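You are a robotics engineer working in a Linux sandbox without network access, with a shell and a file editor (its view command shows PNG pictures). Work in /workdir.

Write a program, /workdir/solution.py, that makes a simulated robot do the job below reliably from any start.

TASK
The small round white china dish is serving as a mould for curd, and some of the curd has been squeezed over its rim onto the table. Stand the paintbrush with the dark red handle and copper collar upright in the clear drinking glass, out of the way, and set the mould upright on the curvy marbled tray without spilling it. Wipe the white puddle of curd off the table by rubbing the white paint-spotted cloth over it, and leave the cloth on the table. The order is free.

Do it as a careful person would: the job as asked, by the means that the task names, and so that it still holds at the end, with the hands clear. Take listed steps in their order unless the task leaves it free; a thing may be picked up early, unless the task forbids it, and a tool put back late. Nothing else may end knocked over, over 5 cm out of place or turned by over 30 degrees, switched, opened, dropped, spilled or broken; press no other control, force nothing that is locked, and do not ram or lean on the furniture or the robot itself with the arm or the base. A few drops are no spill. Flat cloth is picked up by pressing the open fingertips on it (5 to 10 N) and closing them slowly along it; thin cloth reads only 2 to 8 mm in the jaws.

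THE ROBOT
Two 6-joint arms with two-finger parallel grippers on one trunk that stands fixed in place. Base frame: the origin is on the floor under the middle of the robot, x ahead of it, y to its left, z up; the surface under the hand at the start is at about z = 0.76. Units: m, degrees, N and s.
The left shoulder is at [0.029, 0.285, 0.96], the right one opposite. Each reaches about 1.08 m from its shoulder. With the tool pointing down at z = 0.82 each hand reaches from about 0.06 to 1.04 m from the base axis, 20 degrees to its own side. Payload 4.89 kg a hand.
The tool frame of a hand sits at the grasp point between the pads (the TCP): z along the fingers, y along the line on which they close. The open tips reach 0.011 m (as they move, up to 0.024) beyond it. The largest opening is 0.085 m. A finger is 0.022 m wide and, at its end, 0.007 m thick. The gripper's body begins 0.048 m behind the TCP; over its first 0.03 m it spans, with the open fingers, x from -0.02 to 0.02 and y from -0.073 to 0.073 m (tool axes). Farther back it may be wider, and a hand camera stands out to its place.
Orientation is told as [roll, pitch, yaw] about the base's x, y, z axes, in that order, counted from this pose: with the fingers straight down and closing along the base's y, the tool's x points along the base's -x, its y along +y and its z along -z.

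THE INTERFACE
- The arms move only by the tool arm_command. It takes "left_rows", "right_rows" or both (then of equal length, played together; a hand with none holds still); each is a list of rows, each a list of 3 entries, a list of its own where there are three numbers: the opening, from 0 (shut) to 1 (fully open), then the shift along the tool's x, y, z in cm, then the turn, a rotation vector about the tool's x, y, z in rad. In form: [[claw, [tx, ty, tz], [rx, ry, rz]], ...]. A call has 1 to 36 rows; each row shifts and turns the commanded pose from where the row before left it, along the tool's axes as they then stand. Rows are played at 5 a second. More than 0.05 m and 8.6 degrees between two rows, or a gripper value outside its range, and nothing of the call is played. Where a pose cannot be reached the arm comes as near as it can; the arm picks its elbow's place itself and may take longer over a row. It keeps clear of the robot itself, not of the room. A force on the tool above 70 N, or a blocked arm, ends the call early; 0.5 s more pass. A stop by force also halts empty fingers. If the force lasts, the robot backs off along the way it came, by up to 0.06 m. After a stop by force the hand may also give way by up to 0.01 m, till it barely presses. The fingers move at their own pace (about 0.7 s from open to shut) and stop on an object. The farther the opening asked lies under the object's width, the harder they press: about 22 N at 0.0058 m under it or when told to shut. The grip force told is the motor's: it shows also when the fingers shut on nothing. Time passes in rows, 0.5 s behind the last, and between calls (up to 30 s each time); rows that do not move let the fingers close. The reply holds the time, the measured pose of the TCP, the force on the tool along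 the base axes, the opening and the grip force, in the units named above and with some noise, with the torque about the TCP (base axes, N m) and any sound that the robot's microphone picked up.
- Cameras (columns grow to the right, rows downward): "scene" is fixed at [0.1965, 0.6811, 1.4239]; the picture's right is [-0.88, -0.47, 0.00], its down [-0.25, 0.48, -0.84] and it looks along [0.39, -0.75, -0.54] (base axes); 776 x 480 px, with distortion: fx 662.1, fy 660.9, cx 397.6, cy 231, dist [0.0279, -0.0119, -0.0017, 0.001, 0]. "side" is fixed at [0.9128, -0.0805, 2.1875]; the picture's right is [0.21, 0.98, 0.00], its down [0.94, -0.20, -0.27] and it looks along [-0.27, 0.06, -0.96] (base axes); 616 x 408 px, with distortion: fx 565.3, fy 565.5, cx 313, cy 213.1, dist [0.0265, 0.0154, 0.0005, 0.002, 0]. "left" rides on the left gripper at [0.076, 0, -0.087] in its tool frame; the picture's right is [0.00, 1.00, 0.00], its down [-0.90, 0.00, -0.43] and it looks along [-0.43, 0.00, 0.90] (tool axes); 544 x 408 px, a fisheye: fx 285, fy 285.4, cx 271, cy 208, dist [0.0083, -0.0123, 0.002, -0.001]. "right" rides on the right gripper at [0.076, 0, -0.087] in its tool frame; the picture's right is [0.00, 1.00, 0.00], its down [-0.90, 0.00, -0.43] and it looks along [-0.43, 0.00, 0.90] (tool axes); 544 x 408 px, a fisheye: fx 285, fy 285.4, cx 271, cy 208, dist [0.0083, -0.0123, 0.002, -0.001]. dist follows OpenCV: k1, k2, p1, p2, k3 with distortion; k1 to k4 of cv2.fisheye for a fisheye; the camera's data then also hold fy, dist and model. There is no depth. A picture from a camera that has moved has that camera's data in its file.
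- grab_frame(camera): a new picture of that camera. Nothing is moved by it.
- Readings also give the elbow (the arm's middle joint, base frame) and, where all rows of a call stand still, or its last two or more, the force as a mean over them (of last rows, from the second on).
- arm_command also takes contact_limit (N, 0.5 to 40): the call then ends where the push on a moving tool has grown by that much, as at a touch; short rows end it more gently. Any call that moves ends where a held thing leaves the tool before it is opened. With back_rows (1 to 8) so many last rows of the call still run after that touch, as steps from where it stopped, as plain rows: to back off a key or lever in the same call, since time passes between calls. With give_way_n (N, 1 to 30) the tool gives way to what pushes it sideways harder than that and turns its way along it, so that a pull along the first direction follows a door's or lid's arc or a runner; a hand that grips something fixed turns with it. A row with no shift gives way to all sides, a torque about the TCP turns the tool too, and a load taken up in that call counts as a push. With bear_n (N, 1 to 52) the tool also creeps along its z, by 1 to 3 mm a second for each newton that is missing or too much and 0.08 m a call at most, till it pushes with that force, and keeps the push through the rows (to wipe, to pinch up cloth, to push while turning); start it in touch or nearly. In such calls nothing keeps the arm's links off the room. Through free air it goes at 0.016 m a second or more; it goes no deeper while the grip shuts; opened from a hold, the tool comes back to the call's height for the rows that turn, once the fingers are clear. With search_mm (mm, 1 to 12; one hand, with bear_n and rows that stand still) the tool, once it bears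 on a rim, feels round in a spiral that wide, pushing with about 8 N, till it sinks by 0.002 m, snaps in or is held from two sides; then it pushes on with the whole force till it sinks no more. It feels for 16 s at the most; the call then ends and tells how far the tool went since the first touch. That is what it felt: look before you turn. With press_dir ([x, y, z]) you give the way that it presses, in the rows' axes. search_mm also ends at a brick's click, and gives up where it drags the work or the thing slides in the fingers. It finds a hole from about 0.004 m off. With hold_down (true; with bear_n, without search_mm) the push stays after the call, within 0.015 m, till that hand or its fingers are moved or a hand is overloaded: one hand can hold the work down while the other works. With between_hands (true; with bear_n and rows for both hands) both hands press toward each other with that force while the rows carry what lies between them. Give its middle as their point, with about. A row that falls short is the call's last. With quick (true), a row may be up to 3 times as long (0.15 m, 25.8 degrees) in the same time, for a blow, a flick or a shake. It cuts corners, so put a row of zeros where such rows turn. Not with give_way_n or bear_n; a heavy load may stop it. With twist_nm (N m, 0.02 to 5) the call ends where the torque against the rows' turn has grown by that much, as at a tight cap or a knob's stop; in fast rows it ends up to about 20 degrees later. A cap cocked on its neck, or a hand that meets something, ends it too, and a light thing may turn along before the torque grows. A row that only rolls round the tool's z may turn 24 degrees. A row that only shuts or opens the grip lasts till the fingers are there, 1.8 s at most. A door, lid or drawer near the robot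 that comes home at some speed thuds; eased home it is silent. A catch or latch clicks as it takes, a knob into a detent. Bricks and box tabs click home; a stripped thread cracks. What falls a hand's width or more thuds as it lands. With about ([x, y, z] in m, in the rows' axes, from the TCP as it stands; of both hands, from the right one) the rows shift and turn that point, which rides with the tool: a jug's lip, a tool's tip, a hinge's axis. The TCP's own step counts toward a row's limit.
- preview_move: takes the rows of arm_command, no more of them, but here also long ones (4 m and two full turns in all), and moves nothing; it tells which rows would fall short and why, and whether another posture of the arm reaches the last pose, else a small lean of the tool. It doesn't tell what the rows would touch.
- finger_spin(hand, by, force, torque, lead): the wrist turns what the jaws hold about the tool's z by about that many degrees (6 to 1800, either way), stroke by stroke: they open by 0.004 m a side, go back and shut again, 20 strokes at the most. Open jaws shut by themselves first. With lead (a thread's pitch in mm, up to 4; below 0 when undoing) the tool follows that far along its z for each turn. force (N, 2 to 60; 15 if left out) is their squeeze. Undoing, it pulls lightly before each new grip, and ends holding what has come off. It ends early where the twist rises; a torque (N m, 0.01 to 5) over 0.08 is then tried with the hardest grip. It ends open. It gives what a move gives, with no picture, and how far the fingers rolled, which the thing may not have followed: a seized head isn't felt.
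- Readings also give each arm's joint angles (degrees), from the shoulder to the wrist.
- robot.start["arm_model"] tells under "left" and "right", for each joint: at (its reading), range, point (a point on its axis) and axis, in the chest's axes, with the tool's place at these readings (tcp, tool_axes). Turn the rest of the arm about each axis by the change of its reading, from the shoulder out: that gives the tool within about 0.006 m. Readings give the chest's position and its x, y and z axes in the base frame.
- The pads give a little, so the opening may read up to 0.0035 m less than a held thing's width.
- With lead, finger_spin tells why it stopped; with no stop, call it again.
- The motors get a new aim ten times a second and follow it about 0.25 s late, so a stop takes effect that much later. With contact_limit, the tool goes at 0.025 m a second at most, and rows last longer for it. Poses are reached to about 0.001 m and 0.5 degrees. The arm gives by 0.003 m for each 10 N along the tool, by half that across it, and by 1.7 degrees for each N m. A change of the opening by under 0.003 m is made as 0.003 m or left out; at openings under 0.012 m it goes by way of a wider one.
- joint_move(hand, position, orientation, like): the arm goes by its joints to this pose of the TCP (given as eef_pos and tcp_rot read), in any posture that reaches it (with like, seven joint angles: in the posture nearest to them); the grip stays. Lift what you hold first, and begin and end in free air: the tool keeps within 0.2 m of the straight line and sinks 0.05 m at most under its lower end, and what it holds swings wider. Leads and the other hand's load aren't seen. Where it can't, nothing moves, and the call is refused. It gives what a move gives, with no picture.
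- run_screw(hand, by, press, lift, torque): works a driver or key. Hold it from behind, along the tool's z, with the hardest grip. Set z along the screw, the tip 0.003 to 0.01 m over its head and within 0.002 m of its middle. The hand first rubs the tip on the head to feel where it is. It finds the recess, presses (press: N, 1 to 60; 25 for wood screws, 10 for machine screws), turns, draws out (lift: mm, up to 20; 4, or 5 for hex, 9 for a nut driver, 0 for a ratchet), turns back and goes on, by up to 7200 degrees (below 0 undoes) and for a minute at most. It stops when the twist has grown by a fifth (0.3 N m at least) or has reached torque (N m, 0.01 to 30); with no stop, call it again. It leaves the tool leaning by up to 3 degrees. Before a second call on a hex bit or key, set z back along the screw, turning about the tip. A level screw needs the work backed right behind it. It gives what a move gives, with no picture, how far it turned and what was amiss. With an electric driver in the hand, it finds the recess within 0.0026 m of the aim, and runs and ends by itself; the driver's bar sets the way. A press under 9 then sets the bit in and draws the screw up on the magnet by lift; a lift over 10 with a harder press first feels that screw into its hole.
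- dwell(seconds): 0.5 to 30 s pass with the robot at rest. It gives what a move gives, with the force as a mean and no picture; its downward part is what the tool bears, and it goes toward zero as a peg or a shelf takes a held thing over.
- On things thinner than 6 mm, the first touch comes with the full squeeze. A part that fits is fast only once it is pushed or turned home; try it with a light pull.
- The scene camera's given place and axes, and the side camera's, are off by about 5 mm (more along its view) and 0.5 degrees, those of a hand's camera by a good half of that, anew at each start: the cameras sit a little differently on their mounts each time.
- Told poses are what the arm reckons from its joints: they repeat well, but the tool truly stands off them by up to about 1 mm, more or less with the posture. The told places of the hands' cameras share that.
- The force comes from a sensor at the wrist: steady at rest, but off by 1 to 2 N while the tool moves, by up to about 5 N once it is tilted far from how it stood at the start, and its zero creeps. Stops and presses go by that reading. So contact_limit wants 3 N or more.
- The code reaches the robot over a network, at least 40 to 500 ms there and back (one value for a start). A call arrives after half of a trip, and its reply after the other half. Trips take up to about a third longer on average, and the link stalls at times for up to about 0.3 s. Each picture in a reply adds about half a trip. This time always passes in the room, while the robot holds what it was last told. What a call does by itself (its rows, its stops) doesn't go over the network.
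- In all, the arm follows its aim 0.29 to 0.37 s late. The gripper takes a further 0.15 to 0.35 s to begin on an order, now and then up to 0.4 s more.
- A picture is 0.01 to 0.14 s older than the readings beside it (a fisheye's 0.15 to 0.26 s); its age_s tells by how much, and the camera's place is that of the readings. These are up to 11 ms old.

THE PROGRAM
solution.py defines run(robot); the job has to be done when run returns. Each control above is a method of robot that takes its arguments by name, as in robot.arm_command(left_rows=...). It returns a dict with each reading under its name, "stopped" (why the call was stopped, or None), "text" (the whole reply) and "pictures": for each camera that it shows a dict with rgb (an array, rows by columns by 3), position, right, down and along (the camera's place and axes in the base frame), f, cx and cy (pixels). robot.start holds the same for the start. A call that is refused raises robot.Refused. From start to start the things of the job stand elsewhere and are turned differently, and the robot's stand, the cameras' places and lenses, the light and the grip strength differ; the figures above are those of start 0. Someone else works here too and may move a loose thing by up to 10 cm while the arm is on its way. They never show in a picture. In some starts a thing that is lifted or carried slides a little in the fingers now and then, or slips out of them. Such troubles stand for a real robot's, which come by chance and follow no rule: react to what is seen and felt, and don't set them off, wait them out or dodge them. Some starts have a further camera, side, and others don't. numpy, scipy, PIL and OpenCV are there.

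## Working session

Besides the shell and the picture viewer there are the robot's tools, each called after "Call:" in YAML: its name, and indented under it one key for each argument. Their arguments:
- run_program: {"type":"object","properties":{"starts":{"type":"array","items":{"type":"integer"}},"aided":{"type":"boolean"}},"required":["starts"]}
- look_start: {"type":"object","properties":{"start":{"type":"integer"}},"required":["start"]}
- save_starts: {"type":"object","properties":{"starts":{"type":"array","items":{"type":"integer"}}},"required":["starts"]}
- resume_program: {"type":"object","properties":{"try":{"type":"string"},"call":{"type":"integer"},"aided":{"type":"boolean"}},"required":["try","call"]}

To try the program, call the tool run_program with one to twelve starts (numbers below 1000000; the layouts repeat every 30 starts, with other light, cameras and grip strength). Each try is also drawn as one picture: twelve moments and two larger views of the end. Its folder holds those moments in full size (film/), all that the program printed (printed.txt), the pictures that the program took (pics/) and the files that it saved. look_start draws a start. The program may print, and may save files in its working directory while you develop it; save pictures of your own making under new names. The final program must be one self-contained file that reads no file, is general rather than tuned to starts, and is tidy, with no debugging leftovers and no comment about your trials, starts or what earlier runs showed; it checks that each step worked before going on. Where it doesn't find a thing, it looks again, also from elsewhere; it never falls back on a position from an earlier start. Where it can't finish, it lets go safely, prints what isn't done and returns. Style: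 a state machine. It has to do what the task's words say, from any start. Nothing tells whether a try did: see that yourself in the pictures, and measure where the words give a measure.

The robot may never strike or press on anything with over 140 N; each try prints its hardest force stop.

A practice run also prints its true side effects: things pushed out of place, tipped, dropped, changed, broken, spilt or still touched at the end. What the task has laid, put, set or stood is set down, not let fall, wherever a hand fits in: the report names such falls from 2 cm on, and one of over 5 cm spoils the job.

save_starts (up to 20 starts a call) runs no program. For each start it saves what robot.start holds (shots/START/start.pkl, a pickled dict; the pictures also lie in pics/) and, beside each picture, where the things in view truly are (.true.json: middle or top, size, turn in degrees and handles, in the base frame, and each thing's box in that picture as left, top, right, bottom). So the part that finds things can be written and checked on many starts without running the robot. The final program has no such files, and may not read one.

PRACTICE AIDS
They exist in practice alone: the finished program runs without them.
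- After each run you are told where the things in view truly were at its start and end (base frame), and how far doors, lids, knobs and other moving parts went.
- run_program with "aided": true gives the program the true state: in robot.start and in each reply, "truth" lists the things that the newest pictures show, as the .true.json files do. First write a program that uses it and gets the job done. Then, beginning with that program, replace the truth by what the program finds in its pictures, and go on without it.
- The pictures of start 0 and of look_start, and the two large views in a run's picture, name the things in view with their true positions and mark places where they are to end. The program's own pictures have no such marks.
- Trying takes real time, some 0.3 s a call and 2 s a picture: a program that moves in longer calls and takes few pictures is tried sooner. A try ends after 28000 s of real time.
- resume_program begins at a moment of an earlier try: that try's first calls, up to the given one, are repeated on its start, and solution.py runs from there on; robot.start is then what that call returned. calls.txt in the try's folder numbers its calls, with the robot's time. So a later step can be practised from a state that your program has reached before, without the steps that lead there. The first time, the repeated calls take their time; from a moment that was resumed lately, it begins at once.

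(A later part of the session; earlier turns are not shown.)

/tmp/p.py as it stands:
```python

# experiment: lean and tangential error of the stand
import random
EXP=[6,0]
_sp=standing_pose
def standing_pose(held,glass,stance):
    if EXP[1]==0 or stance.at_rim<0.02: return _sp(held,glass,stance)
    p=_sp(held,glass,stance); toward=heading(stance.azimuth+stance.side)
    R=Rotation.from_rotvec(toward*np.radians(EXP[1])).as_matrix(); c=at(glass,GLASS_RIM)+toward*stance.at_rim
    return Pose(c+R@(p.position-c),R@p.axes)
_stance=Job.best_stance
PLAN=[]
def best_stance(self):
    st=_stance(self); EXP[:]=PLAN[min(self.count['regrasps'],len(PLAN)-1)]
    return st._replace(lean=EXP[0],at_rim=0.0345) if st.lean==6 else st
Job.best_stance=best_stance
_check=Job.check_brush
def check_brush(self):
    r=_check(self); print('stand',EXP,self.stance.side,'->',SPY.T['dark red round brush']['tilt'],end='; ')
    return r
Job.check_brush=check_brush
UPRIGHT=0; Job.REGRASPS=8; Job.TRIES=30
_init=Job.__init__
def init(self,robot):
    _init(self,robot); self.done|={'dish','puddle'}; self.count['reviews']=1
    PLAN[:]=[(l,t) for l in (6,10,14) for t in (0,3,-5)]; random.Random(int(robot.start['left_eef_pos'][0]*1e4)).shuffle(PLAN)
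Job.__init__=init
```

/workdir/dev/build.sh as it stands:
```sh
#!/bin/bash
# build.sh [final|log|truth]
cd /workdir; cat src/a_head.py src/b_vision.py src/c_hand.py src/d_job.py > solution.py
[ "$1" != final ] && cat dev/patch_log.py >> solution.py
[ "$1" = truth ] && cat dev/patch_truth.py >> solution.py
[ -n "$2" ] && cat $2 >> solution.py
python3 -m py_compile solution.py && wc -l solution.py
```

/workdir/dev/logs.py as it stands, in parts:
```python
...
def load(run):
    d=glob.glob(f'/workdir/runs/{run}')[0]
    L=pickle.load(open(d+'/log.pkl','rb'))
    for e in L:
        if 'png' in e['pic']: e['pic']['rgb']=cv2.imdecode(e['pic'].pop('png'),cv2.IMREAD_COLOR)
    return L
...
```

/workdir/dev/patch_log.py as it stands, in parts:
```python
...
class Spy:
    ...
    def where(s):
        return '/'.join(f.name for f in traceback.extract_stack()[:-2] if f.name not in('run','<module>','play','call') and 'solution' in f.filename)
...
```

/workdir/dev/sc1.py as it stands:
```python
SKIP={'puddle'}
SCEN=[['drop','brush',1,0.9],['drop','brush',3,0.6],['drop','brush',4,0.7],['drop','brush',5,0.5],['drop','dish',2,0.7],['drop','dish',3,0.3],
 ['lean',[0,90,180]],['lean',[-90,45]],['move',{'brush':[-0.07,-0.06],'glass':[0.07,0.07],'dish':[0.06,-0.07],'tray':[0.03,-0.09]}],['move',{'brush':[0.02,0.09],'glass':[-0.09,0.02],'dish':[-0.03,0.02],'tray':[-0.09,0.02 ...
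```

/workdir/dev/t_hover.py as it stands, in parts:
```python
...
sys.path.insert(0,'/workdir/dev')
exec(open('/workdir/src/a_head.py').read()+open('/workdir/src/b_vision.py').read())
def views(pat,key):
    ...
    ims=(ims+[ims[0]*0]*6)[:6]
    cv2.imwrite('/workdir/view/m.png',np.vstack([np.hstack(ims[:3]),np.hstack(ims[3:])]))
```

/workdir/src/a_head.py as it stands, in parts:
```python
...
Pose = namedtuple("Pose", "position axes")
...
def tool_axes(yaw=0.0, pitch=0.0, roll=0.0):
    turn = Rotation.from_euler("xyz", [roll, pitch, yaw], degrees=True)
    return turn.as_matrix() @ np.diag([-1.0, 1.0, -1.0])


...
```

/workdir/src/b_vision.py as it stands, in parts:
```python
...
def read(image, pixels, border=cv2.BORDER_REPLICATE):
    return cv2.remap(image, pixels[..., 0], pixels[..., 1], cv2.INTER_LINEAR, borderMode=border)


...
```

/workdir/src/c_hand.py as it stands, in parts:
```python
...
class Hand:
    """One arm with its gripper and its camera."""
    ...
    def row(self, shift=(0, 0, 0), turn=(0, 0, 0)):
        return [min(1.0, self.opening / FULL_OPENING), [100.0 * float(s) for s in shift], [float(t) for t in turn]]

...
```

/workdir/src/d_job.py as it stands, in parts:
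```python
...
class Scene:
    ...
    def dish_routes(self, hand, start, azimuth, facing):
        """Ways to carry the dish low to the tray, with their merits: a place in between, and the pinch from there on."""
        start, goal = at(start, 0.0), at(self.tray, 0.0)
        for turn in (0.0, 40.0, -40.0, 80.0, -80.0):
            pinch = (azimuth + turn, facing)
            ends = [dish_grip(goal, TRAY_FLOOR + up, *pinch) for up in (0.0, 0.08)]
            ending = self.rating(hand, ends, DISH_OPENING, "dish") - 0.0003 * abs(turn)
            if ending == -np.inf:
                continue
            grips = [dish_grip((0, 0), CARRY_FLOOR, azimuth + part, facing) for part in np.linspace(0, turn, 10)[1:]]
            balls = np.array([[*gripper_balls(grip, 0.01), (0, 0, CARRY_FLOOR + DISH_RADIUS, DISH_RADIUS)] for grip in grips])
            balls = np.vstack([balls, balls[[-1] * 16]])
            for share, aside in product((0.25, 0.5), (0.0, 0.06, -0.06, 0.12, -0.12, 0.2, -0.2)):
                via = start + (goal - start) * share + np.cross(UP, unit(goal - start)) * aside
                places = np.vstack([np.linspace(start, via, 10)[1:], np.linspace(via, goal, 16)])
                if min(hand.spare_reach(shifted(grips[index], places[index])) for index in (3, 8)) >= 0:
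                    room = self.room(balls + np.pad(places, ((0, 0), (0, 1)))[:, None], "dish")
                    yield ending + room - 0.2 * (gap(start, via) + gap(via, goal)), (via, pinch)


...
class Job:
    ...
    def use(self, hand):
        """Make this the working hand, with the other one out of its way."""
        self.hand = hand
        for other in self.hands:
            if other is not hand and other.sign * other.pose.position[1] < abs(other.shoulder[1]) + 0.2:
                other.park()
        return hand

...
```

```bash
cd /workdir; sed -i 's/product((0.25, 0.5), (0.0, 0.06/product((0.0, 0.25, 0.5), (0.0, 0.06/' src/d_job.py; python3 dev/t_plan.py; cat dev/trouble.py dev/sc1.py > /tmp/p.py; dev/build.sh log /tmp/p.py
```

```text
 8 left 45 az-24 side90 lean8 az0 60 0.8s | left az100 f1 detour 0.00 dishgap 0.152 gripgap 0.189 candle 0.040 [ 0.88 -0.09] [ 0.32 -0.34]
19 left 45 az-19 side90 lean8 az0 60 0.8s | left az100 f1 detour 0.00 dishgap 0.043 gripgap 0.085 candle 0.040 [0.81 0.04] [ 0.32 -0.28]
23 left 45 az-23 side90 lean8 az0 20 0.7s | left az100 f1 detour 0.00 dishgap 0.136 gripgap 0.174 candle 0.040 [ 0.88 -0.06] [ 0.28 -0.34]
26 left 45 az-16 side90 lean8 az0 40 0.7s | left az120 f1 detour 0.00 dishgap 0.167 gripgap 0.206 candle 0.044 [0.96 0.03] [ 0.3  -0.32]
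1399 solution.py
```

Call:
run_program:
  starts: [77,78,79,83,86,90]
  aided: true

```text
start 77: the program ran to its end; ended at 345 s after 199 calls; force stops 0; side effects: none; picture: runs/017_start77/film.png
truly, at the start (base frame, m): dark red round brush middle [0.796, 0.162, 0.782], turned -2.0 degrees; water glass middle [0.883, -0.108, 0.806], turned -81.0 degrees; china mixing dish middle [0.312, -0.098, 0.773], turned 0.0 degrees; marbled tray middle [0.851, 0.166, 0.77], turned -90.0 degrees; blotting cloth middle [0.638, -0.037, 0.763], its own corners [[0.546, 0.042, 0.763], [0.558, -0.125, 0.763], [0.725, -0.114, 0.766], [0.713, 0.052, 0.763]], 100% lying open; white table top [0.775, 0.35, 0.76], turned -90.0 degrees; lamp black paint pan middle [0.587, 0.262, 0.766], turned -101.0 degrees; violet paint pan middle [0.625, 0.255, 0.766], turned -101.0 degrees; blue grey paint pan middle [0.594, 0.3, 0.766], turned -101.0 degrees; rose paint pan middle [0.632, 0.293, 0.766], turned -101.0 degrees; burnt sienna paint pan middle [0.601, 0.338, 0.766], turned -101.0 degrees; scarlet paint pan middle [0.64, 0.331, 0.766], turned -101.0 degrees; folding palette middle [0.624, 0.353, 0.766], turned -101.0 degrees; brush tuft middle [0.882, -0.36, 0.919], turned to 0.0 degrees (shut 0.0, open 75.0); sap green paint pan middle [0.608, 0.376, 0.766], turned -101.0 degrees; orange paint pan middle [0.647, 0.368, 0.766], turned -101.0 degrees
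truly, at the end (base frame, m): dark red round brush middle [0.865, -0.14, 0.86], turned -106.0 degrees; water glass middle [0.882, -0.11, 0.806], turned -81.0 degrees; china mixing dish middle [0.805, 0.165, 0.778], turned 76.0 degrees; marbled tray middle [0.851, 0.166, 0.77], turned -90.0 degrees; blotting cloth middle [0.638, -0.037, 0.763], its own corners [[0.547, 0.043, 0.763], [0.558, -0.124, 0.763], [0.725, -0.114, 0.766], [0.714, 0.053, 0.763]], 100% lying open; white table top [0.775, 0.35, 0.76], turned -90.0 degrees; pink peony candle middle [0.89, 0.158, 0.793], turned -70.0 degrees; black round brush middle [0.805, 0.294, 0.774], turned -57.0 degrees; pad cover middle [0.854, 0.344, 0.768], turned to -0.0 degrees (shut 0.0, open 184.0); begun flower painting middle [0.85, 0.347, 0.769], its own corners [[0.778, 0.425, 0.769], [0.751, 0.309, 0.769], [0.921, 0.269, 0.769], [0.948, 0.385, 0.769]], 100% lying open; green watercolour pad middle [0.854, 0.344, 0.764], turned -100.0 degrees; brush tuft middle [0.857, -0.151, 0.953], turned to 0.0 degrees (shut 0.0, open 75.0); palette lid middle [0.713, 0.336, 0.762], turned to 180.0 degrees (shut 0.0, open 180.0); violet paint pan middle [0.625, 0.255, 0.766], turned -101.0 degrees; rose paint pan middle [0.632, 0.293, 0.766], turned -101.0 degrees; scarlet paint pan middle [0.64, 0.331, 0.766], turned -101.0 degrees
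truly, parts that move: brush tuft turns from 0 (shut) to 75 (open) degrees: 0 at the start, 0 to 0 on the way, 0 at the end; palette lid turns from 0 (shut) to 180 (open) degrees: 180 at the start, 180 to 180 on the way, 180 at the end; pad cover turns from 0 (shut) to 184 (open) degrees: -0 at the start, -0 to -0 on the way, -0 at the end; brush tuft turns from 0 (shut) to 75 (open) degrees: 0.6 at the start, 0.6 to 0.6 on the way, 0.6 at the end; brush tuft turns from 0 (shut) to 75 (open) degrees: 0 at the start, 0 to 0 on the way, 0 at the end; brush tuft turns from 0 (shut) to 75 (open) degrees: 0.2 at the start, 0.2 to 0.2 on the way, 0.2 at the end; brush tuft turns from 0 (shut) to 75 (open) degrees: 0 at the start, 0 to 0 on the way, 0 at the end; clip jaw turns from -4 (shut) to 24 (open) degrees: -1.8 at the start, -1.8 to -1.8 on the way, -1.8 at the end
scenario ['drop', 'dish', 3, 0.3]
Setback: the dish is not in the fingers
Setback: the dish is not in the fingers

start 78: the program ran to its end; ended at 240 s after 139 calls; force stops 0; side effects: none; picture: runs/017_start78/film.png
truly, at the start (base frame, m): dark red round brush middle [0.846, 0.112, 0.782], turned -2.0 degrees; water glass middle [0.735, -0.257, 0.806], turned 94.0 degrees; china mixing dish middle [0.393, -0.38, 0.773], turned 144.0 degrees; marbled tray middle [0.901, 0.116, 0.77], turned -90.0 degrees; blotting cloth middle [0.688, -0.087, 0.763], its own corners [[0.596, -0.008, 0.763], [0.609, -0.175, 0.763], [0.775, -0.164, 0.766], [0.763, 0.003, 0.763]], 100% lying open; white table top [0.825, 0.3, 0.76], turned -90.0 degrees; brush tuft middle [0.879, -0.317, 0.915], turned to 0.6 degrees (shut 0.0, open 75.0); lamp black paint pan middle [0.637, 0.212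, 0.766], turned -101.0 degrees; brush tuft middle [0.933, -0.41, 0.919], turned to 0.0 degrees (shut 0.0, open 75.0); blue grey paint pan middle [0.644, 0.25, 0.766], turned -101.0 degrees; violet paint pan middle [0.675, 0.205, 0.766], turned -101.0 degrees; rose paint pan middle [0.682, 0.243, 0.766], turned -101.0 degrees; burnt sienna paint pan middle [0.651, 0.288, 0.766], turned -101.0 degrees; scarlet paint pan middle [0.69, 0.281, 0.766], turned -101.0 degrees; folding palette middle [0.674, 0.303, 0.766], turned -101.0 degrees; sap green paint pan middle [0.658, 0.326, 0.766], turned -101.0 degrees
truly, at the end (base frame, m): dark red round brush middle [0.755, -0.228, 0.86], turned -128.0 degrees; water glass middle [0.736, -0.256, 0.806], turned 94.0 degrees; china mixing dish middle [0.855, 0.114, 0.778], turned 177.0 degrees; marbled tray middle [0.901, 0.116, 0.77], turned -90.0 degrees; blotting cloth middle [0.688, -0.087, 0.763], its own corners [[0.596, -0.008, 0.763], [0.609, -0.175, 0.763], [0.775, -0.164, 0.766], [0.763, 0.003, 0.763]], 100% lying open; white table top [0.825, 0.3, 0.76], turned -90.0 degrees; pink peony candle middle [0.94, 0.108, 0.793], turned -70.0 degrees; black round brush middle [0.855, 0.244, 0.774], turned -57.0 degrees; pad cover middle [0.904, 0.294, 0.768], turned to -0.0 degrees (shut 0.0, open 184.0); begun flower painting middle [0.899, 0.297, 0.769], its own corners [[0.828, 0.375, 0.769], [0.801, 0.26, 0.769], [0.971, 0.219, 0.769], [0.998, 0.335, 0.769]], 100% lying open; green watercolour pad middle [0.904, 0.294, 0.764], turned -100.0 degrees; violet paint pan middle [0.675, 0.205, 0.766], turned -101.0 degrees; palette lid middle [0.763, 0.286, 0.762], turned to 180.0 degrees (shut 0.0, open 180.0); rose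 paint pan middle [0.682, 0.243, 0.766], turned -101.0 degrees; scarlet paint pan middle [0.69, 0.281, 0.766], turned -101.0 degrees; lamp black paint pan middle [0.637, 0.212, 0.766], turned -101.0 degrees
truly, parts that move: brush tuft turns from 0 (shut) to 75 (open) degrees: 0.6 at the start, 0.6 to 0.6 on the way, 0.6 at the end; brush tuft turns from 0 (shut) to 75 (open) degrees: 0 at the start, 0 to 0 on the way, 0 at the end; brush tuft turns from 0 (shut) to 75 (open) degrees: 0.6 at the start, 0 to 0.6 on the way, 0 at the end; palette lid turns from 0 (shut) to 180 (open) degrees: 180 at the start, 180 to 180 on the way, 180 at the end; pad cover turns from 0 (shut) to 184 (open) degrees: -0 at the start, -0 to -0 on the way, -0 at the end; brush tuft turns from 0 (shut) to 75 (open) degrees: -0 at the start, -0 to -0 on the way, -0 at the end
scenario ['move', {'brush': [-0.07, -0.06], 'glass': [0.07, 0.07], 'dish': [0.06, -0.07], 'tray': [0.03, -0.09]}]

start 79: the program ran to its end; ended at 264 s after 145 calls; force stops 0; side effects: none; picture: runs/017_start79/film.png
truly, at the start (base frame, m): dark red round brush middle [0.796, 0.212, 0.782], turned -2.0 degrees; water glass middle [0.811, 0.044, 0.806], turned -18.0 degrees; china mixing dish middle [0.324, -0.281, 0.773], turned 144.0 degrees; marbled tray middle [0.851, 0.216, 0.77], turned -90.0 degrees; blotting cloth middle [0.638, 0.013, 0.763], its own corners [[0.546, 0.092, 0.763], [0.559, -0.075, 0.763], [0.725, -0.064, 0.766], [0.713, 0.103, 0.763]], 100% lying open; white table top [0.775, 0.4, 0.76], turned -90.0 degrees; violet paint pan middle [0.625, 0.305, 0.766], turned -101.0 degrees; rose paint pan middle [0.632, 0.343, 0.766], turned -101.0 degrees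; lamp black paint pan middle [0.587, 0.312, 0.766], turned -101.0 degrees; blue grey paint pan middle [0.594, 0.35, 0.766], turned -101.0 degrees; scarlet paint pan middle [0.64, 0.381, 0.766], turned -101.0 degrees; burnt sienna paint pan middle [0.601, 0.388, 0.766], turned -101.0 degrees; folding palette middle [0.624, 0.403, 0.766], turned -101.0 degrees; orange paint pan middle [0.647, 0.419, 0.766], turned -101.0 degrees; sap green paint pan middle [0.608, 0.426, 0.766], turned -101.0 degrees; palette lid middle [0.713, 0.386, 0.762], turned to 180.0 degrees (shut 0.0, open 180.0)
truly, at the end (base frame, m): dark red round brush middle [0.82, 0.078, 0.86], turned -110.0 degrees; water glass middle [0.811, 0.046, 0.806], turned -19.0 degrees; china mixing dish middle [0.807, 0.216, 0.778], turned -138.0 degrees; marbled tray middle [0.851, 0.216, 0.77], turned -90.0 degrees; blotting cloth middle [0.638, 0.013, 0.763], its own corners [[0.546, 0.092, 0.763], [0.559, -0.075, 0.763], [0.725, -0.064, 0.766], [0.713, 0.103, 0.763]], 100% lying open; white table top [0.775, 0.4, 0.76], turned -90.0 degrees; brush tuft middle [0.822, 0.091, 0.954], turned to -0.0 degrees (shut 0.0, open 75.0); pink peony candle middle [0.89, 0.208, 0.793], turned -70.0 degrees; black round brush middle [0.805, 0.344, 0.774], turned -57.0 degrees; pad cover middle [0.854, 0.394, 0.768], turned to -0.0 degrees (shut 0.0, open 184.0); begun flower painting middle [0.849, 0.397, 0.769], its own corners [[0.778, 0.475, 0.769], [0.751, 0.36, 0.769], [0.921, 0.319, 0.769], [0.948, 0.435, 0.769]], 100% lying open; green watercolour pad middle [0.854, 0.394, 0.764], turned -100.0 degrees; palette lid middle [0.713, 0.386, 0.762], turned to 180.0 degrees (shut 0.0, open 180.0); violet paint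 pan middle [0.625, 0.305, 0.766], turned -101.0 degrees; rose paint pan middle [0.632, 0.343, 0.766], turned -101.0 degrees; scarlet paint pan middle [0.64, 0.381, 0.766], turned -101.0 degrees
truly, parts that move: palette lid turns from 0 (shut) to 180 (open) degrees: 180 at the start, 180 to 180 on the way, 180 at the end; brush tuft turns from 0 (shut) to 75 (open) degrees: 0.6 at the start, 0.6 to 0.6 on the way, 0.6 at the end; brush tuft turns from 0 (shut) to 75 (open) degrees: 0 at the start, 0 to 0 on the way, 0 at the end; water mister trigger turns from 0 (shut) to 20 (open) degrees: -0 at the start, -0 to -0 on the way, -0 at the end; brush tuft turns from 0 (shut) to 75 (open) degrees: 0.6 at the start, 0 to 0.6 on the way, -0 at the end; pad cover turns from 0 (shut) to 184 (open) degrees: -0 at the start, -0 to -0 on the way, -0 at the end; clip jaw turns from -4 (shut) to 24 (open) degrees: -1.8 at the start, -1.8 to -1.8 on the way, -1.8 at the end; brush tuft turns from 0 (shut) to 75 (open) degrees: 0.2 at the start, 0.2 to 0.2 on the way, 0.2 at the end
scenario ['move', {'brush': [0.02, 0.09], 'glass': [-0.09, 0.02], 'dish': [-0.03, 0.02], 'tray': [-0.09, 0.02]}]

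start 83: the program ran to its end; ended at 582 s after 313 calls; force stops 0; side effects: none; picture: runs/017_start83/film.png
truly, at the start (base frame, m): dark red round brush middle [0.746, 0.112, 0.782], turned -2.0 degrees; water glass middle [0.883, -0.061, 0.806], turned 172.0 degrees; china mixing dish middle [0.282, -0.338, 0.773], turned -56.0 degrees; marbled tray middle [0.801, 0.116, 0.77], turned -90.0 degrees; blotting cloth middle [0.588, -0.087, 0.763], its own corners [[0.496, -0.008, 0.763], [0.508, -0.175, 0.763], [0.675, -0.164, 0.766], [0.663, 0.002, 0.763]], 100% lying open; white table top [0.725, 0.3, 0.76], turned -90.0 degrees; violet paint pan middle [0.575, 0.205, 0.766], turned -101.0 degrees; lamp black paint pan middle [0.537, 0.212, 0.766], turned -101.0 degrees; rose paint pan middle [0.582, 0.243, 0.766], turned -101.0 degrees; blue grey paint pan middle [0.544, 0.25, 0.766], turned -101.0 degrees; scarlet paint pan middle [0.59, 0.281, 0.766], turned -101.0 degrees; burnt sienna paint pan middle [0.551, 0.288, 0.766], turned -101.0 degrees; brush tuft middle [0.779, -0.317, 0.915], turned to 0.6 degrees (shut 0.0, open 75.0); black round brush middle [0.755, 0.244, 0.774], turned -57.0 degrees; palette lid middle [0.663, 0.286, 0.762], turned to 180.0 degrees (shut 0.0, open 180.0); folding palette middle [0.574, 0.303, 0.766], turned -101.0 degrees
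truly, at the end (base frame, m): dark red round brush middle [0.894, -0.026, 0.86], turned -112.0 degrees; water glass middle [0.885, -0.059, 0.806], turned 175.0 degrees; china mixing dish middle [0.282, -0.338, 0.773], turned -56.0 degrees; marbled tray middle [0.801, 0.116, 0.77], turned -90.0 degrees; blotting cloth middle [0.588, -0.087, 0.763], its own corners [[0.496, -0.008, 0.763], [0.508, -0.175, 0.763], [0.675, -0.164, 0.766], [0.663, 0.002, 0.763]], 100% lying open; white table top [0.725, 0.3, 0.76], turned -90.0 degrees; brush tuft middle [0.898, -0.014, 0.954], turned to -0.0 degrees (shut 0.0, open 75.0); pink peony candle middle [0.84, 0.108, 0.793], turned -70.0 degrees; sepia ink cap middle [0.99, -0.14, 0.812], turned -90.0 degrees; sepia ink bottle middle [0.99, -0.14, 0.787], turned -90.0 degrees; indigo ink cap middle [0.96, -0.22, 0.812], turned -90.0 degrees; brush tuft middle [0.779, -0.317, 0.915], turned to 0.6 degrees (shut 0.0, open 75.0); marbled mug middle [1.1, 0.024, 0.807], turned -90.0 degrees; indigo ink bottle middle [0.96, -0.22, 0.787], turned -90.0 degrees; black round brush middle [0.755, 0.244, 0.774], turned -57.0 degrees; fine detail brush middle [0.85, -0.334, 0.837], turned -41.0 degrees
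truly, parts that move: brush tuft turns from 0 (shut) to 75 (open) degrees: 0.6 at the start, 0 to 0.6 on the way, -0 at the end; palette lid turns from 0 (shut) to 180 (open) degrees: 180 at the start, 180 to 180 on the way, 180 at the end; pad cover turns from 0 (shut) to 184 (open) degrees: -0 at the start, -0 to -0 on the way, -0 at the end; clip jaw turns from -4 (shut) to 24 (open) degrees: -1.8 at the start, -1.8 to -1.8 on the way, -1.8 at the end; brush tuft turns from 0 (shut) to 75 (open) degrees: 0.6 at the start, 0.6 to 0.6 on the way, 0.6 at the end; brush tuft turns from 0 (shut) to 75 (open) degrees: 0 at the start, 0 to 0 on the way, 0 at the end; brush tuft turns from 0 (shut) to 75 (open) degrees: 0.2 at the start, 0.2 to 0.2 on the way, 0.2 at the end; water mister trigger turns from 0 (shut) to 20 (open) degrees: -0 at the start, -0 to -0 on the way, -0 at the end
scenario ['drop', 'dish', 2, 0.7]
Setback: the left arm fell short of its goal
Setback: the left arm fell short of its goal
Setback: the left arm fell short of its goal
Setback: the left arm fell short of its goal
Setback: the left arm fell short of its goal
Setback: the left arm fell short of its goal
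Setback: the left arm fell short of its goal
Setback: the left arm fell short of its goal
Setback: the left arm fell short of its goal
Not done: the mould is not on the tray

start 86: the program ran to its end; ended at 705 s after 364 calls; force stops 0; side effects: none; picture: runs/017_start86/film.png
truly, at the start (base frame, m): dark red round brush middle [0.746, 0.162, 0.782], turned -2.0 degrees; water glass middle [0.96, 0.027, 0.806], turned 160.0 degrees; china mixing dish middle [0.295, -0.32, 0.773], turned -65.0 degrees; marbled tray middle [0.801, 0.166, 0.77], turned -90.0 degrees; blotting cloth middle [0.588, -0.037, 0.763], its own corners [[0.496, 0.042, 0.763], [0.508, -0.125, 0.763], [0.675, -0.114, 0.766], [0.663, 0.052, 0.763]], 100% lying open; white table top [0.725, 0.35, 0.76], turned -90.0 degrees; brush tuft middle [0.832, -0.36, 0.919], turned to 0.0 degrees (shut 0.0, open 75.0); long-haired rigger brush middle [0.826, -0.293, 0.837], turned 95.0 degrees; fat wash brush middle [0.842, -0.309, 0.84], turned -153.0 degrees; violet paint pan middle [0.575, 0.255, 0.766], turned -101.0 degrees; lamp black paint pan middle [0.537, 0.262, 0.766], turned -101.0 degrees; rose paint pan middle [0.582, 0.293, 0.766], turned -101.0 degrees; fine detail brush middle [0.85, -0.284, 0.837], turned -41.0 degrees; blue grey paint pan middle [0.544, 0.3, 0.766], turned -101.0 degrees; scarlet paint pan middle [0.59, 0.331, 0.766], turned -101.0 degrees; burnt sienna paint pan middle [0.551, 0.338, 0.766], turned -101.0 degrees
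truly, at the end (base frame, m): dark red round brush middle [0.951, 0.08, 0.764], turned 78.0 degrees; water glass middle [0.96, 0.027, 0.806], turned 160.0 degrees; china mixing dish middle [0.755, 0.167, 0.778], turned 9.0 degrees; marbled tray middle [0.801, 0.166, 0.77], turned -90.0 degrees; blotting cloth middle [0.588, -0.037, 0.763], its own corners [[0.496, 0.042, 0.763], [0.508, -0.125, 0.763], [0.675, -0.114, 0.766], [0.663, 0.052, 0.763]], 100% lying open; white table top [0.725, 0.35, 0.76], turned -90.0 degrees; pink peony candle middle [0.84, 0.158, 0.793], turned -70.0 degrees; black round brush middle [0.755, 0.294, 0.774], turned -57.0 degrees; pad cover middle [0.804, 0.344, 0.768], turned to -0.0 degrees (shut 0.0, open 184.0); begun flower painting middle [0.8, 0.347, 0.769], its own corners [[0.728, 0.425, 0.769], [0.701, 0.309, 0.769], [0.871, 0.269, 0.769], [0.898, 0.385, 0.769]], 100% lying open; green watercolour pad middle [0.804, 0.344, 0.764], turned -100.0 degrees; palette lid middle [0.663, 0.336, 0.762], turned to 180.0 degrees (shut 0.0, open 180.0); violet paint pan middle [0.575, 0.255, 0.766], turned -101.0 degrees; rose paint pan middle [0.582, 0.293, 0.766], turned -101.0 degrees; scarlet paint pan middle [0.59, 0.331, 0.766], turned -101.0 degrees; lamp black paint pan middle [0.537, 0.262, 0.766], turned -101.0 degrees
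truly, parts that move: brush tuft turns from 0 (shut) to 75 (open) degrees: 0 at the start, 0 to 0.6 on the way, 0 at the end; palette lid turns from 0 (shut) to 180 (open) degrees: 180 at the start, 180 to 180 on the way, 180 at the end; pad cover turns from 0 (shut) to 184 (open) degrees: -0 at the start, -0 to -0 on the way, -0 at the end; brush tuft turns from 0 (shut) to 75 (open) degrees: 0.6 at the start, 0.6 to 0.6 on the way, 0.6 at the end; brush tuft turns from 0 (shut) to 75 (open) degrees: 0 at the start, 0 to 0 on the way, 0 at the end; water mister trigger turns from 0 (shut) to 20 (open) degrees: -0 at the start, -0 to -0 on the way, -0 at the end; brush tuft turns from 0 (shut) to 75 (open) degrees: 0.2 at the start, 0.2 to 0.2 on the way, 0.2 at the end; clip jaw turns from -4 (shut) to 24 (open) degrees: -1.8 at the start, -1.8 to -1.8 on the way, -1.8 at the end
scenario ['drop', 'brush', 4, 0.7]
Setback: the brush is not in the fingers
Setback: there is no way to take the brush to the glass
Setback: there is no way to take the brush to the glass
Setback: the brush is not where it was
Setback: there is no way to take the brush to the glass
Setback: the brush is not where it was
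Setback: the brush is not in the fingers
Setback: there is no way to take the brush to the glass
Not done: the brush is not standing in the glass

start 90: the program ran to its end; ended at 342 s after 192 calls; force stops 0; side effects: none; picture: runs/017_start90/film.png
truly, at the start (base frame, m): dark red round brush middle [0.796, 0.212, 0.782], turned -2.0 degrees; water glass middle [0.633, -0.165, 0.806], turned 172.0 degrees; china mixing dish middle [0.59, -0.28, 0.773], turned 65.0 degrees; marbled tray middle [0.851, 0.216, 0.77], turned -90.0 degrees; blotting cloth middle [0.638, 0.013, 0.763], its own corners [[0.546, 0.092, 0.763], [0.558, -0.075, 0.763], [0.725, -0.064, 0.766], [0.713, 0.102, 0.763]], 100% lying open; white table top [0.775, 0.4, 0.76], turned -90.0 degrees; lamp black paint pan middle [0.587, 0.312, 0.766], turned -101.0 degrees; violet paint pan middle [0.625, 0.305, 0.766], turned -101.0 degrees; brush tuft middle [0.883, -0.31, 0.919], turned to 0.0 degrees (shut 0.0, open 75.0); blue grey paint pan middle [0.594, 0.35, 0.766], turned -101.0 degrees; rose paint pan middle [0.632, 0.343, 0.766], turned -101.0 degrees; burnt sienna paint pan middle [0.601, 0.388, 0.766], turned -101.0 degrees
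truly, at the end (base frame, m): dark red round brush middle [0.652, -0.13, 0.86], turned 178.0 degrees; water glass middle [0.632, -0.157, 0.806], turned 173.0 degrees; china mixing dish middle [0.805, 0.216, 0.778], turned 68.0 degrees; marbled tray middle [0.851, 0.216, 0.77], turned -90.0 degrees; blotting cloth middle [0.638, 0.013, 0.763], its own corners [[0.546, 0.092, 0.763], [0.558, -0.075, 0.763], [0.725, -0.064, 0.766], [0.713, 0.102, 0.763]], 100% lying open; white table top [0.775, 0.4, 0.76], turned -90.0 degrees; pink peony candle middle [0.89, 0.208, 0.793], turned -70.0 degrees; black round brush middle [0.805, 0.344, 0.774], turned -57.0 degrees; pad cover middle [0.854, 0.394, 0.768], turned to -0.0 degrees (shut 0.0, open 184.0); begun flower painting middle [0.85, 0.397, 0.769], its own corners [[0.778, 0.475, 0.769], [0.751, 0.359, 0.769], [0.921, 0.319, 0.769], [0.948, 0.435, 0.769]], 100% lying open; green watercolour pad middle [0.854, 0.394, 0.764], turned -100.0 degrees; palette lid middle [0.713, 0.386, 0.762], turned to 180.0 degrees (shut 0.0, open 180.0); violet paint pan middle [0.625, 0.305, 0.766], turned -101.0 degrees; rose paint pan middle [0.632, 0.343, 0.766], turned -101.0 degrees; scarlet paint pan middle [0.64, 0.381, 0.766], turned -101.0 degrees; lamp black paint pan middle [0.587, 0.312, 0.766], turned -101.0 degrees
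truly, parts that move: brush tuft turns from 0 (shut) to 75 (open) degrees: 0 at the start, 0 to 0.6 on the way, -0 at the end; palette lid turns from 0 (shut) to 180 (open) degrees: 180 at the start, 180 to 180 on the way, 180 at the end; pad cover turns from 0 (shut) to 184 (open) degrees: -0 at the start, -0 to -0 on the way, -0 at the end; brush tuft turns from 0 (shut) to 75 (open) degrees: 0.6 at the start, 0.6 to 0.6 on the way, 0.6 at the end; brush tuft turns from 0 (shut) to 75 (open) degrees: 0 at the start, 0 to 0 on the way, 0 at the end; water mister trigger turns from 0 (shut) to 20 (open) degrees: -0 at the start, -0 to -0 on the way, -0 at the end; brush tuft turns from 0 (shut) to 75 (open) degrees: 0 at the start, 0 to 0 on the way, 0 at the end; brush tuft turns from 0 (shut) to 75 (open) degrees: 0 at the start, 0 to 0 on the way, 0 at the end
scenario ['drop', 'brush', 3, 0.6]
Setback: the brush is not in the fingers
```

```bash
cd /workdir; cat > dev/tr.sh <<'E'
#!/bin/bash
# tr.sh RUN : condensed trace without looks
grep -E "^[0-9]+ " /workdir/runs/$1/trace.txt | grep -v -E "/look |LOOK" | cut -d'|' -f1| sed -E 's/locate\/locate\/look_at/L/; s/ F\[[^]]*\]//; s/ t[0-9]+ / /; s/stopped in row.*changed by as much.*/STOP/' | cut -c1-170
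E
chmod +x dev/tr.sh; dev/tr.sh 017_start83 | grep -B3 -A1 -m4 -E "^[0-9]+ recover" | head -32; python3 - <<'E'
import json
j=json.load(open('/workdir/shots/23/pics/000_scene.true.json'))
for t in (j if isinstance(j,list) else j.get('things',j.get('truth'))):
    if 'table' in t['name']: print(t)
E
```

```text
64 pick_dish/L/travel/move l n11  [0.7652, 0.1119, 1.0299] [0.1, -0.2, -14.1] w0.0851 g0 q[14, 39, 0, 54, 93, 90, 0]  
67 pick_dish/L/travel/move l n12  [0.4969, -0.0599, 1.0307] [-0.2, 0.1, -36.3] w0.0851 g0 q[36, 21, 0, 81, 102, 90, -1]  
68 pick_dish/L/travel/move l n12  [0.2496, -0.2177, 1.0291] [-0.4, -22.7, -62.2] w0.0851 g0 q[62, 14, 0, 99, 136, 89, -1]  
69 recover/get_clear l n3  [0.2496, -0.2175, 1.0305] [-0.4, -22.7, -62.3] w0.0851 g0 q[62, 14, 0, 99, 136, 89, -1]  
70 recover/get_clear r n2  [0.4208, -0.6402, 1.1306] [-0.1, -0.2, -19.8] w0.0851 g0 q[-50, -12, 0, 103, 91, 90, -30]  
71 survey/scan/travel/move l n9  [0.3592, -0.0086, 1.0298] [-0.3, -0.2, -34.6] w0.0851 g0 q[40, 4, 0, 103, 107, 90, 6]  
--
91 pick_dish/L/travel/move l n6  [0.7664, 0.1129, 1.0298] [0.3, 0.1, -14.0] w0.0851 g0 q[14, 39, 0, 54, 92, 90, 0]  
94 pick_dish/L/travel/move l n12  [0.4972, -0.0589, 1.029] [0.2, -0.1, -36.4] w0.0851 g0 q[36, 21, 0, 82, 103, 90, -1]  
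95 pick_dish/L/travel/move l n12  [0.25, -0.2184, 1.0297] [-0.5, -23.0, -62.1] w0.0851 g0 q[62, 14, 0, 99, 137, 89, 0]  
96 recover/get_clear l n3  [0.2502, -0.2183, 1.0298] [-0.6, -23.0, -62.1] w0.0851 g0 q[62, 14, 0, 99, 137, 89, 0]  
97 recover/get_clear r n2  [0.4196, -0.6377, 1.1326] [-0.3, 0.1, -20.0] w0.0851 g0 q[-50, -13, 0, 103, 90, 90, -30]  
98 survey/scan/travel/move l n9  [0.3002, -0.0787, 1.0404] [-0.1, 0.0, -33.4] w0.0851 g0 q[50, 8, 0, 97, 105, 90, 17]  
{'name': 'white table', 'top': [0.725, 0.3, 0.76], 'size': [1.46, 0.95], 'yaw': -90.0}
```

View /workdir/runs/017_start83/film.png

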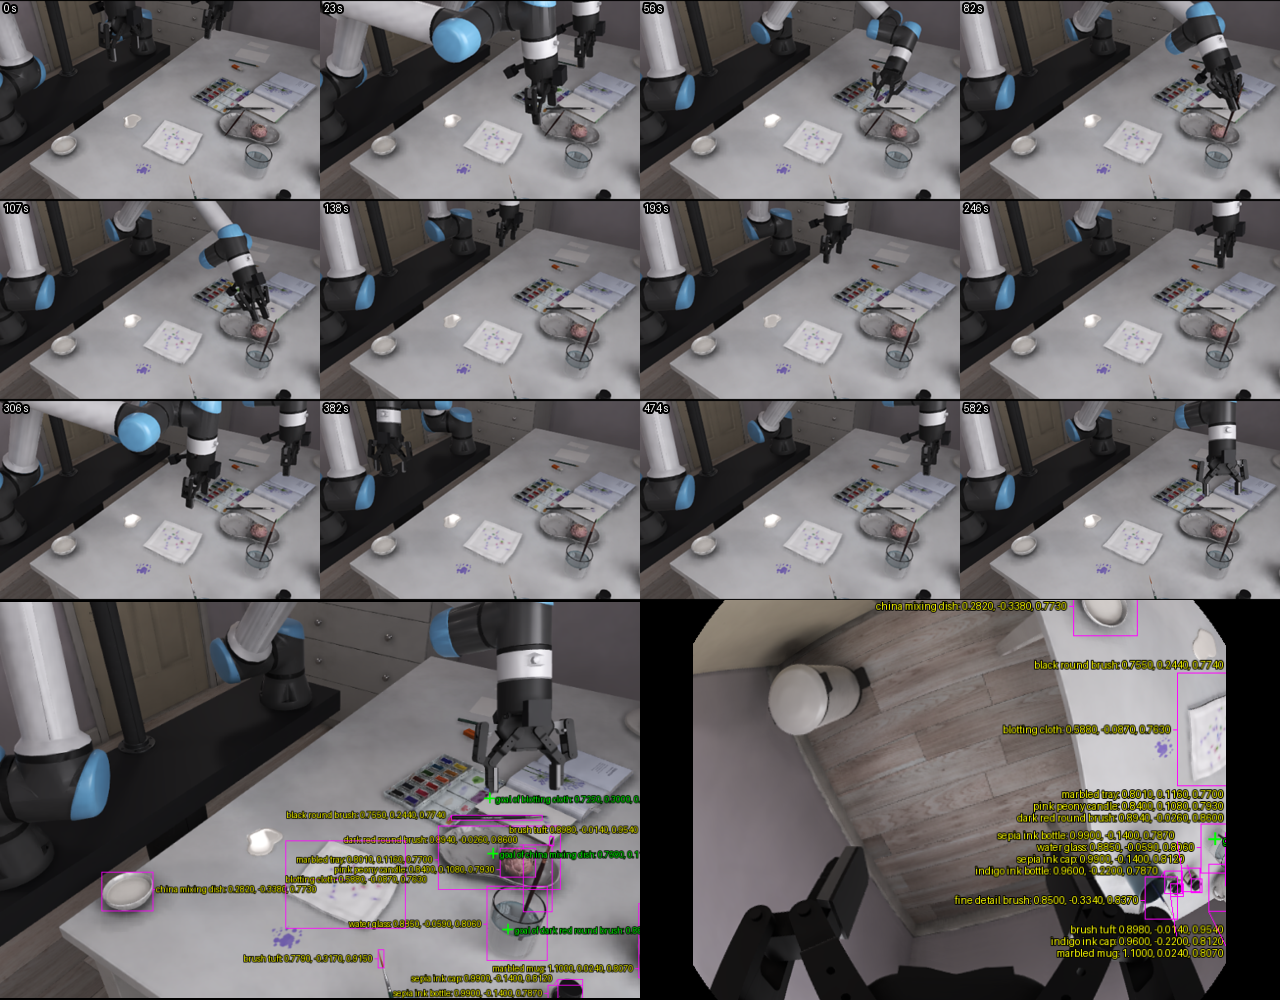

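```bash
cd /workdir; cat src/a_head.py src/b_vision.py src/c_hand.py src/d_job.py > solution.py; cat >> solution.py <<'E'

import pickle
def run(robot):
    h=Hand.__new__(Hand); h.robot=robot; h.side='left'; h.sign=1.0; h.reading=robot.start; h.opening=0.085
    def rows(poses):
        out=[]; p,a=h.pose
        for q in poses:
            out.append(h.row(a.T@(q.position-p),Rotation.from_matrix(a.T@q.axes).as_rotvec())); p,a=q
        return out
    for P in ([Pose(np.array([0.24,-0.24,1.03]),tool_axes(-63,-24))],[Pose(np.array([0.36,-0.3,1.03]),tool_axes(-60,0)),Pose(np.array([0.28,-0.34,1.03]),tool_axes(-60,0))],[Pose(np.array([0.5,-0.1,1.03]),tool_axes(-40,0))]):
        r=robot.preview_move(left_rows=rows(P)); print({k:v for k,v in r.items() if k!='pictures'})
E
```

```text
(no output)
```

Call:
resume_program:
  try: "017_start83"
  call: 67

```text
start 83: the program ran to its end; ended at 128 s after 3 calls; force stops 0; side effects: none; picture: runs/018_start83/film.png
truly, at the start (base frame, m): dark red round brush middle [0.746, 0.112, 0.782], turned -2.0 degrees; water glass middle [0.883, -0.061, 0.806], turned 172.0 degrees; china mixing dish middle [0.282, -0.338, 0.773], turned -56.0 degrees; marbled tray middle [0.801, 0.116, 0.77], turned -90.0 degrees; blotting cloth middle [0.588, -0.087, 0.763], its own corners [[0.496, -0.008, 0.763], [0.508, -0.175, 0.763], [0.675, -0.164, 0.766], [0.663, 0.002, 0.763]], 100% lying open; white table top [0.725, 0.3, 0.76], turned -90.0 degrees; violet paint pan middle [0.575, 0.205, 0.766], turned -101.0 degrees; lamp black paint pan middle [0.537, 0.212, 0.766], turned -101.0 degrees; rose paint pan middle [0.582, 0.243, 0.766], turned -101.0 degrees; blue grey paint pan middle [0.544,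 0.25, 0.766], turned -101.0 degrees; scarlet paint pan middle [0.59, 0.281, 0.766], turned -101.0 degrees; burnt sienna paint pan middle [0.551, 0.288, 0.766], turned -101.0 degrees; brush tuft middle [0.779, -0.317, 0.915], turned to 0.6 degrees (shut 0.0, open 75.0); black round brush middle [0.755, 0.244, 0.774], turned -57.0 degrees; palette lid middle [0.663, 0.286, 0.762], turned to 180.0 degrees (shut 0.0, open 180.0); folding palette middle [0.574, 0.303, 0.766], turned -101.0 degrees
truly, at the end (base frame, m): dark red round brush middle [0.894, -0.026, 0.86], turned -112.0 degrees; water glass middle [0.885, -0.059, 0.806], turned 175.0 degrees; china mixing dish middle [0.282, -0.338, 0.773], turned -56.0 degrees; marbled tray middle [0.801, 0.116, 0.77], turned -90.0 degrees; blotting cloth middle [0.588, -0.087, 0.763], its own corners [[0.496, -0.008, 0.763], [0.508, -0.175, 0.763], [0.675, -0.164, 0.766], [0.663, 0.002, 0.763]], 100% lying open; white table top [0.725, 0.3, 0.76], turned -90.0 degrees; lamp black paint pan middle [0.537, 0.212, 0.766], turned -101.0 degrees; violet paint pan middle [0.575, 0.205, 0.766], turned -101.0 degrees; brush tuft middle [0.779, -0.317, 0.915], turned to 0.6 degrees (shut 0.0, open 75.0); blue grey paint pan middle [0.544, 0.25, 0.766], turned -101.0 degrees; rose paint pan middle [0.582, 0.243, 0.766], turned -101.0 degrees; brush tuft middle [0.898, -0.014, 0.954], turned to -0.0 degrees (shut 0.0, open 75.0); burnt sienna paint pan middle [0.551, 0.288, 0.766], turned -101.0 degrees; scarlet paint pan middle [0.59, 0.281, 0.766], turned -101.0 degrees
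truly, parts that move: brush tuft turns from 0 (shut) to 75 (open) degrees: 0.6 at the start, 0.6 to 0.6 on the way, 0.6 at the end; palette lid turns from 0 (shut) to 180 (open) degrees: 180 at the start, 180 to 180 on the way, 180 at the end; pad cover turns from 0 (shut) to 184 (open) degrees: -0 at the start, -0 to -0 on the way, -0 at the end; clip jaw turns from -4 (shut) to 24 (open) degrees: -1.8 at the start, -1.8 to -1.8 on the way, -1.8 at the end; brush tuft turns from 0 (shut) to 75 (open) degrees: 0.6 at the start, 0.6 to 0.6 on the way, 0.6 at the end; brush tuft turns from 0 (shut) to 75 (open) degrees: 0 at the start, 0 to 0 on the way, 0 at the end; water mister trigger turns from 0 (shut) to 20 (open) degrees: -0 at the start, -0 to -0 on the way, -0 at the end; brush tuft turns from 0 (shut) to 75 (open) degrees: -0 at the start, -0 to -0 on the way, -0 at the end
{'stopped': None, 'text': 'left hand would fall short: row 1 (row 1: the arm would meet the other arm; short by 0.025 m and 3.0 degrees; no clear posture reaches the last pose from here)', 'left hand would fall short': 'row 1 (row 1: the arm would meet the other arm; short by 0.025 m and 3.0 degrees; no clear posture reaches the last pose from here)'}
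{'stopped': None, 'text': 'every row is in reach', 'every row is in reach': ''}
{'stopped': None, 'text': 'every row is in reach', 'every row is in reach': ''}
```

```bash
cd /workdir; cat src/a_head.py src/b_vision.py src/c_hand.py src/d_job.py > solution.py; cat >> solution.py <<'E'

import pickle
def run(robot):
    h=Hand.__new__(Hand); h.robot=robot; h.side='left'; h.sign=1.0; h.reading=robot.start; h.opening=0.085
    def rows(poses):
        out=[]; p,a=h.pose
        for q in poses:
            out.append(h.row(a.T@(q.position-p),Rotation.from_matrix(a.T@q.axes).as_rotvec())); p,a=q
        return out
    rng=np.random.default_rng(0); D=[]
    for i in range(900):
        p=np.array([rng.uniform(0.2,0.42),rng.uniform(-0.45,-0.12),rng.choice([0.8,0.83,0.89,0.95,1.03])])
        kind=i%2
        if kind: A=tool_axes(-60+rng.uniform(-130,130),0,rng.choice([-12,12])); h.opening=0.026
        else: A=tool_axes(-60+rng.uniform(-40,40),rng.uniform(-30,0)); h.opening=0.085
        P=[Pose(np.array([0.5,p[1],1.03]),A),Pose(np.array([0.5,p[1],p[2]]),A),Pose(p,A)]
        r=robot.preview_move(left_rows=rows(P)); D.append((p,A,h.opening,r['text']))
    pickle.dump((D,{k:v for k,v in robot.start.items() if k!='pictures'}),open('prev.pkl','wb'))
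E
```

```text
(no output)
```

Call:
resume_program:
  try: "017_start83"
  call: 67

```text
start 83: the program ran to its end; ended at 216 s after 900 calls; force stops 0; side effects: none; picture: runs/019_start83/film.png
truly, at the start (base frame, m): dark red round brush middle [0.746, 0.112, 0.782], turned -2.0 degrees; water glass middle [0.883, -0.061, 0.806], turned 172.0 degrees; china mixing dish middle [0.282, -0.338, 0.773], turned -56.0 degrees; marbled tray middle [0.801, 0.116, 0.77], turned -90.0 degrees; blotting cloth middle [0.588, -0.087, 0.763], its own corners [[0.496, -0.008, 0.763], [0.508, -0.175, 0.763], [0.675, -0.164, 0.766], [0.663, 0.002, 0.763]], 100% lying open; white table top [0.725, 0.3, 0.76], turned -90.0 degrees; violet paint pan middle [0.575, 0.205, 0.766], turned -101.0 degrees; lamp black paint pan middle [0.537, 0.212, 0.766], turned -101.0 degrees; rose paint pan middle [0.582, 0.243, 0.766], turned -101.0 degrees; blue grey paint pan middle [0.544, 0.25, 0.766], turned -101.0 degrees; scarlet paint pan middle [0.59, 0.281, 0.766], turned -101.0 degrees; burnt sienna paint pan middle [0.551, 0.288, 0.766], turned -101.0 degrees; brush tuft middle [0.779, -0.317, 0.915], turned to 0.6 degrees (shut 0.0, open 75.0); black round brush middle [0.755, 0.244, 0.774], turned -57.0 degrees; palette lid middle [0.663, 0.286, 0.762], turned to 180.0 degrees (shut 0.0, open 180.0); folding palette middle [0.574, 0.303, 0.766], turned -101.0 degrees
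truly, at the end (base frame, m): dark red round brush middle [0.894, -0.026, 0.86], turned -112.0 degrees; water glass middle [0.885, -0.059, 0.806], turned 175.0 degrees; china mixing dish middle [0.282, -0.338, 0.773], turned -56.0 degrees; marbled tray middle [0.801, 0.116, 0.77], turned -90.0 degrees; blotting cloth middle [0.588, -0.087, 0.763], its own corners [[0.496, -0.008, 0.763], [0.508, -0.175, 0.763], [0.675, -0.164, 0.766], [0.663, 0.002, 0.763]], 100% lying open; white table top [0.725, 0.3, 0.76], turned -90.0 degrees; lamp black paint pan middle [0.537, 0.212, 0.766], turned -101.0 degrees; violet paint pan middle [0.575, 0.205, 0.766], turned -101.0 degrees; brush tuft middle [0.779, -0.317, 0.915], turned to 0.6 degrees (shut 0.0, open 75.0); blue grey paint pan middle [0.544, 0.25, 0.766], turned -101.0 degrees; rose paint pan middle [0.582, 0.243, 0.766], turned -101.0 degrees; brush tuft middle [0.898, -0.014, 0.954], turned to -0.0 degrees (shut 0.0, open 75.0); burnt sienna paint pan middle [0.551, 0.288, 0.766], turned -101.0 degrees; scarlet paint pan middle [0.59, 0.281, 0.766], turned -101.0 degrees
truly, parts that move: brush tuft turns from 0 (shut) to 75 (open) degrees: 0.6 at the start, 0.6 to 0.6 on the way, 0.6 at the end; palette lid turns from 0 (shut) to 180 (open) degrees: 180 at the start, 180 to 180 on the way, 180 at the end; brush tuft turns from 0 (shut) to 75 (open) degrees: 0.6 at the start, 0.6 to 0.6 on the way, 0.6 at the end; brush tuft turns from 0 (shut) to 75 (open) degrees: -0 at the start, -0 to -0 on the way, -0 at the end
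```

```bash
cd /workdir; cat > dev/t_prev.py <<'E'
import pickle,re,collections
exec(open('/workdir/src/a_head.py').read())
D,S=pickle.load(open('/workdir/runs/019_start83/prev.pkl','rb'))
print(S['right_joint angles'],S['right_elbow'])
print(collections.Counter(re.sub(r'[0-9.]+ (m|deg)','N',t)[:110] for *_,t in D).most_common(8))
D=[d for d in D if 'every row' in d[3] or ('other arm' in d[3] and 'row 3:' in d[3] and 'row 2:' not in d[3])]
bad=np.array(['other arm' in d[3] for d in D]); P=np.array([d[0] for d in D]); A=np.array([d[1] for d in D]); O=np.array([d[2] for d in D])
import matplotlib; matplotlib.use('Agg'); import matplotlib.pyplot as plt
fig,ax=plt.subplots(2,3,figsize=(14,9))
for k,(name,m) in enumerate((('low',P[:,2]<0.85),('mid',(P[:,2]>0.85)&(P[:,2]<1)),('high',P[:,2]>1))):
    for j,L in enumerate((0.1,0.24)):
        W=P-A[:,:,2]*L
        ax[j,k].scatter(W[m,0],W[m,1],c=np.where(bad[m],'r','g'),s=14); ax[j,k].set_title('%s %.2f'%(name,L)); ax[j,k].set_aspect('equal'); ax[j,k].grid()
plt.tight_layout(); plt.savefig('/workdir/view/m.png',dpi=75)
E
python3 dev/t_prev.py
```

```text
[-49.9, -12.5, 0.0, 102.9, 90.6, 90.0, -30.1] [0.0061, -0.3451, 1.3748]
[('every row is in reach', 467), ('left hand would fall short: row 3 (row 3: the arm would meet the other arm; short by N and Nrees; no clear pos', 177), ('left hand would fall short: row 1, 2, 3 (row 1: joint 3 at its end (1 is at the shoulder); short by N and Nree', 154), ('left hand would fall short: row 1, 2 (row 1: joint 3 at its end (1 is at the shoulder); short by N and Nrees; ', 65), ('left hand would fall short: row 1, 3 (row 1: joint 3 at its end (1 is at the shoulder); short by N and Nrees; ', 19), ('left hand would fall short: row 1 (row 1: joint 3 at its end (1 is at the shoulder); short by N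 and Nrees; ano', 17), ('left hand would fall short: row 1 (row 1: joint 3 at its end (1 is at the shoulder); short by N and Nrees; no ', 1)]Traceback (most recent call last):
  File "/workdir/dev/t_prev.py", line 8, in <module>
    import matplotlib; matplotlib.use('Agg'); import matplotlib.pyplot as plt
    ^^^^^^^^^^^^^^^^^
ModuleNotFoundError: No module named 'matplotlib'
```

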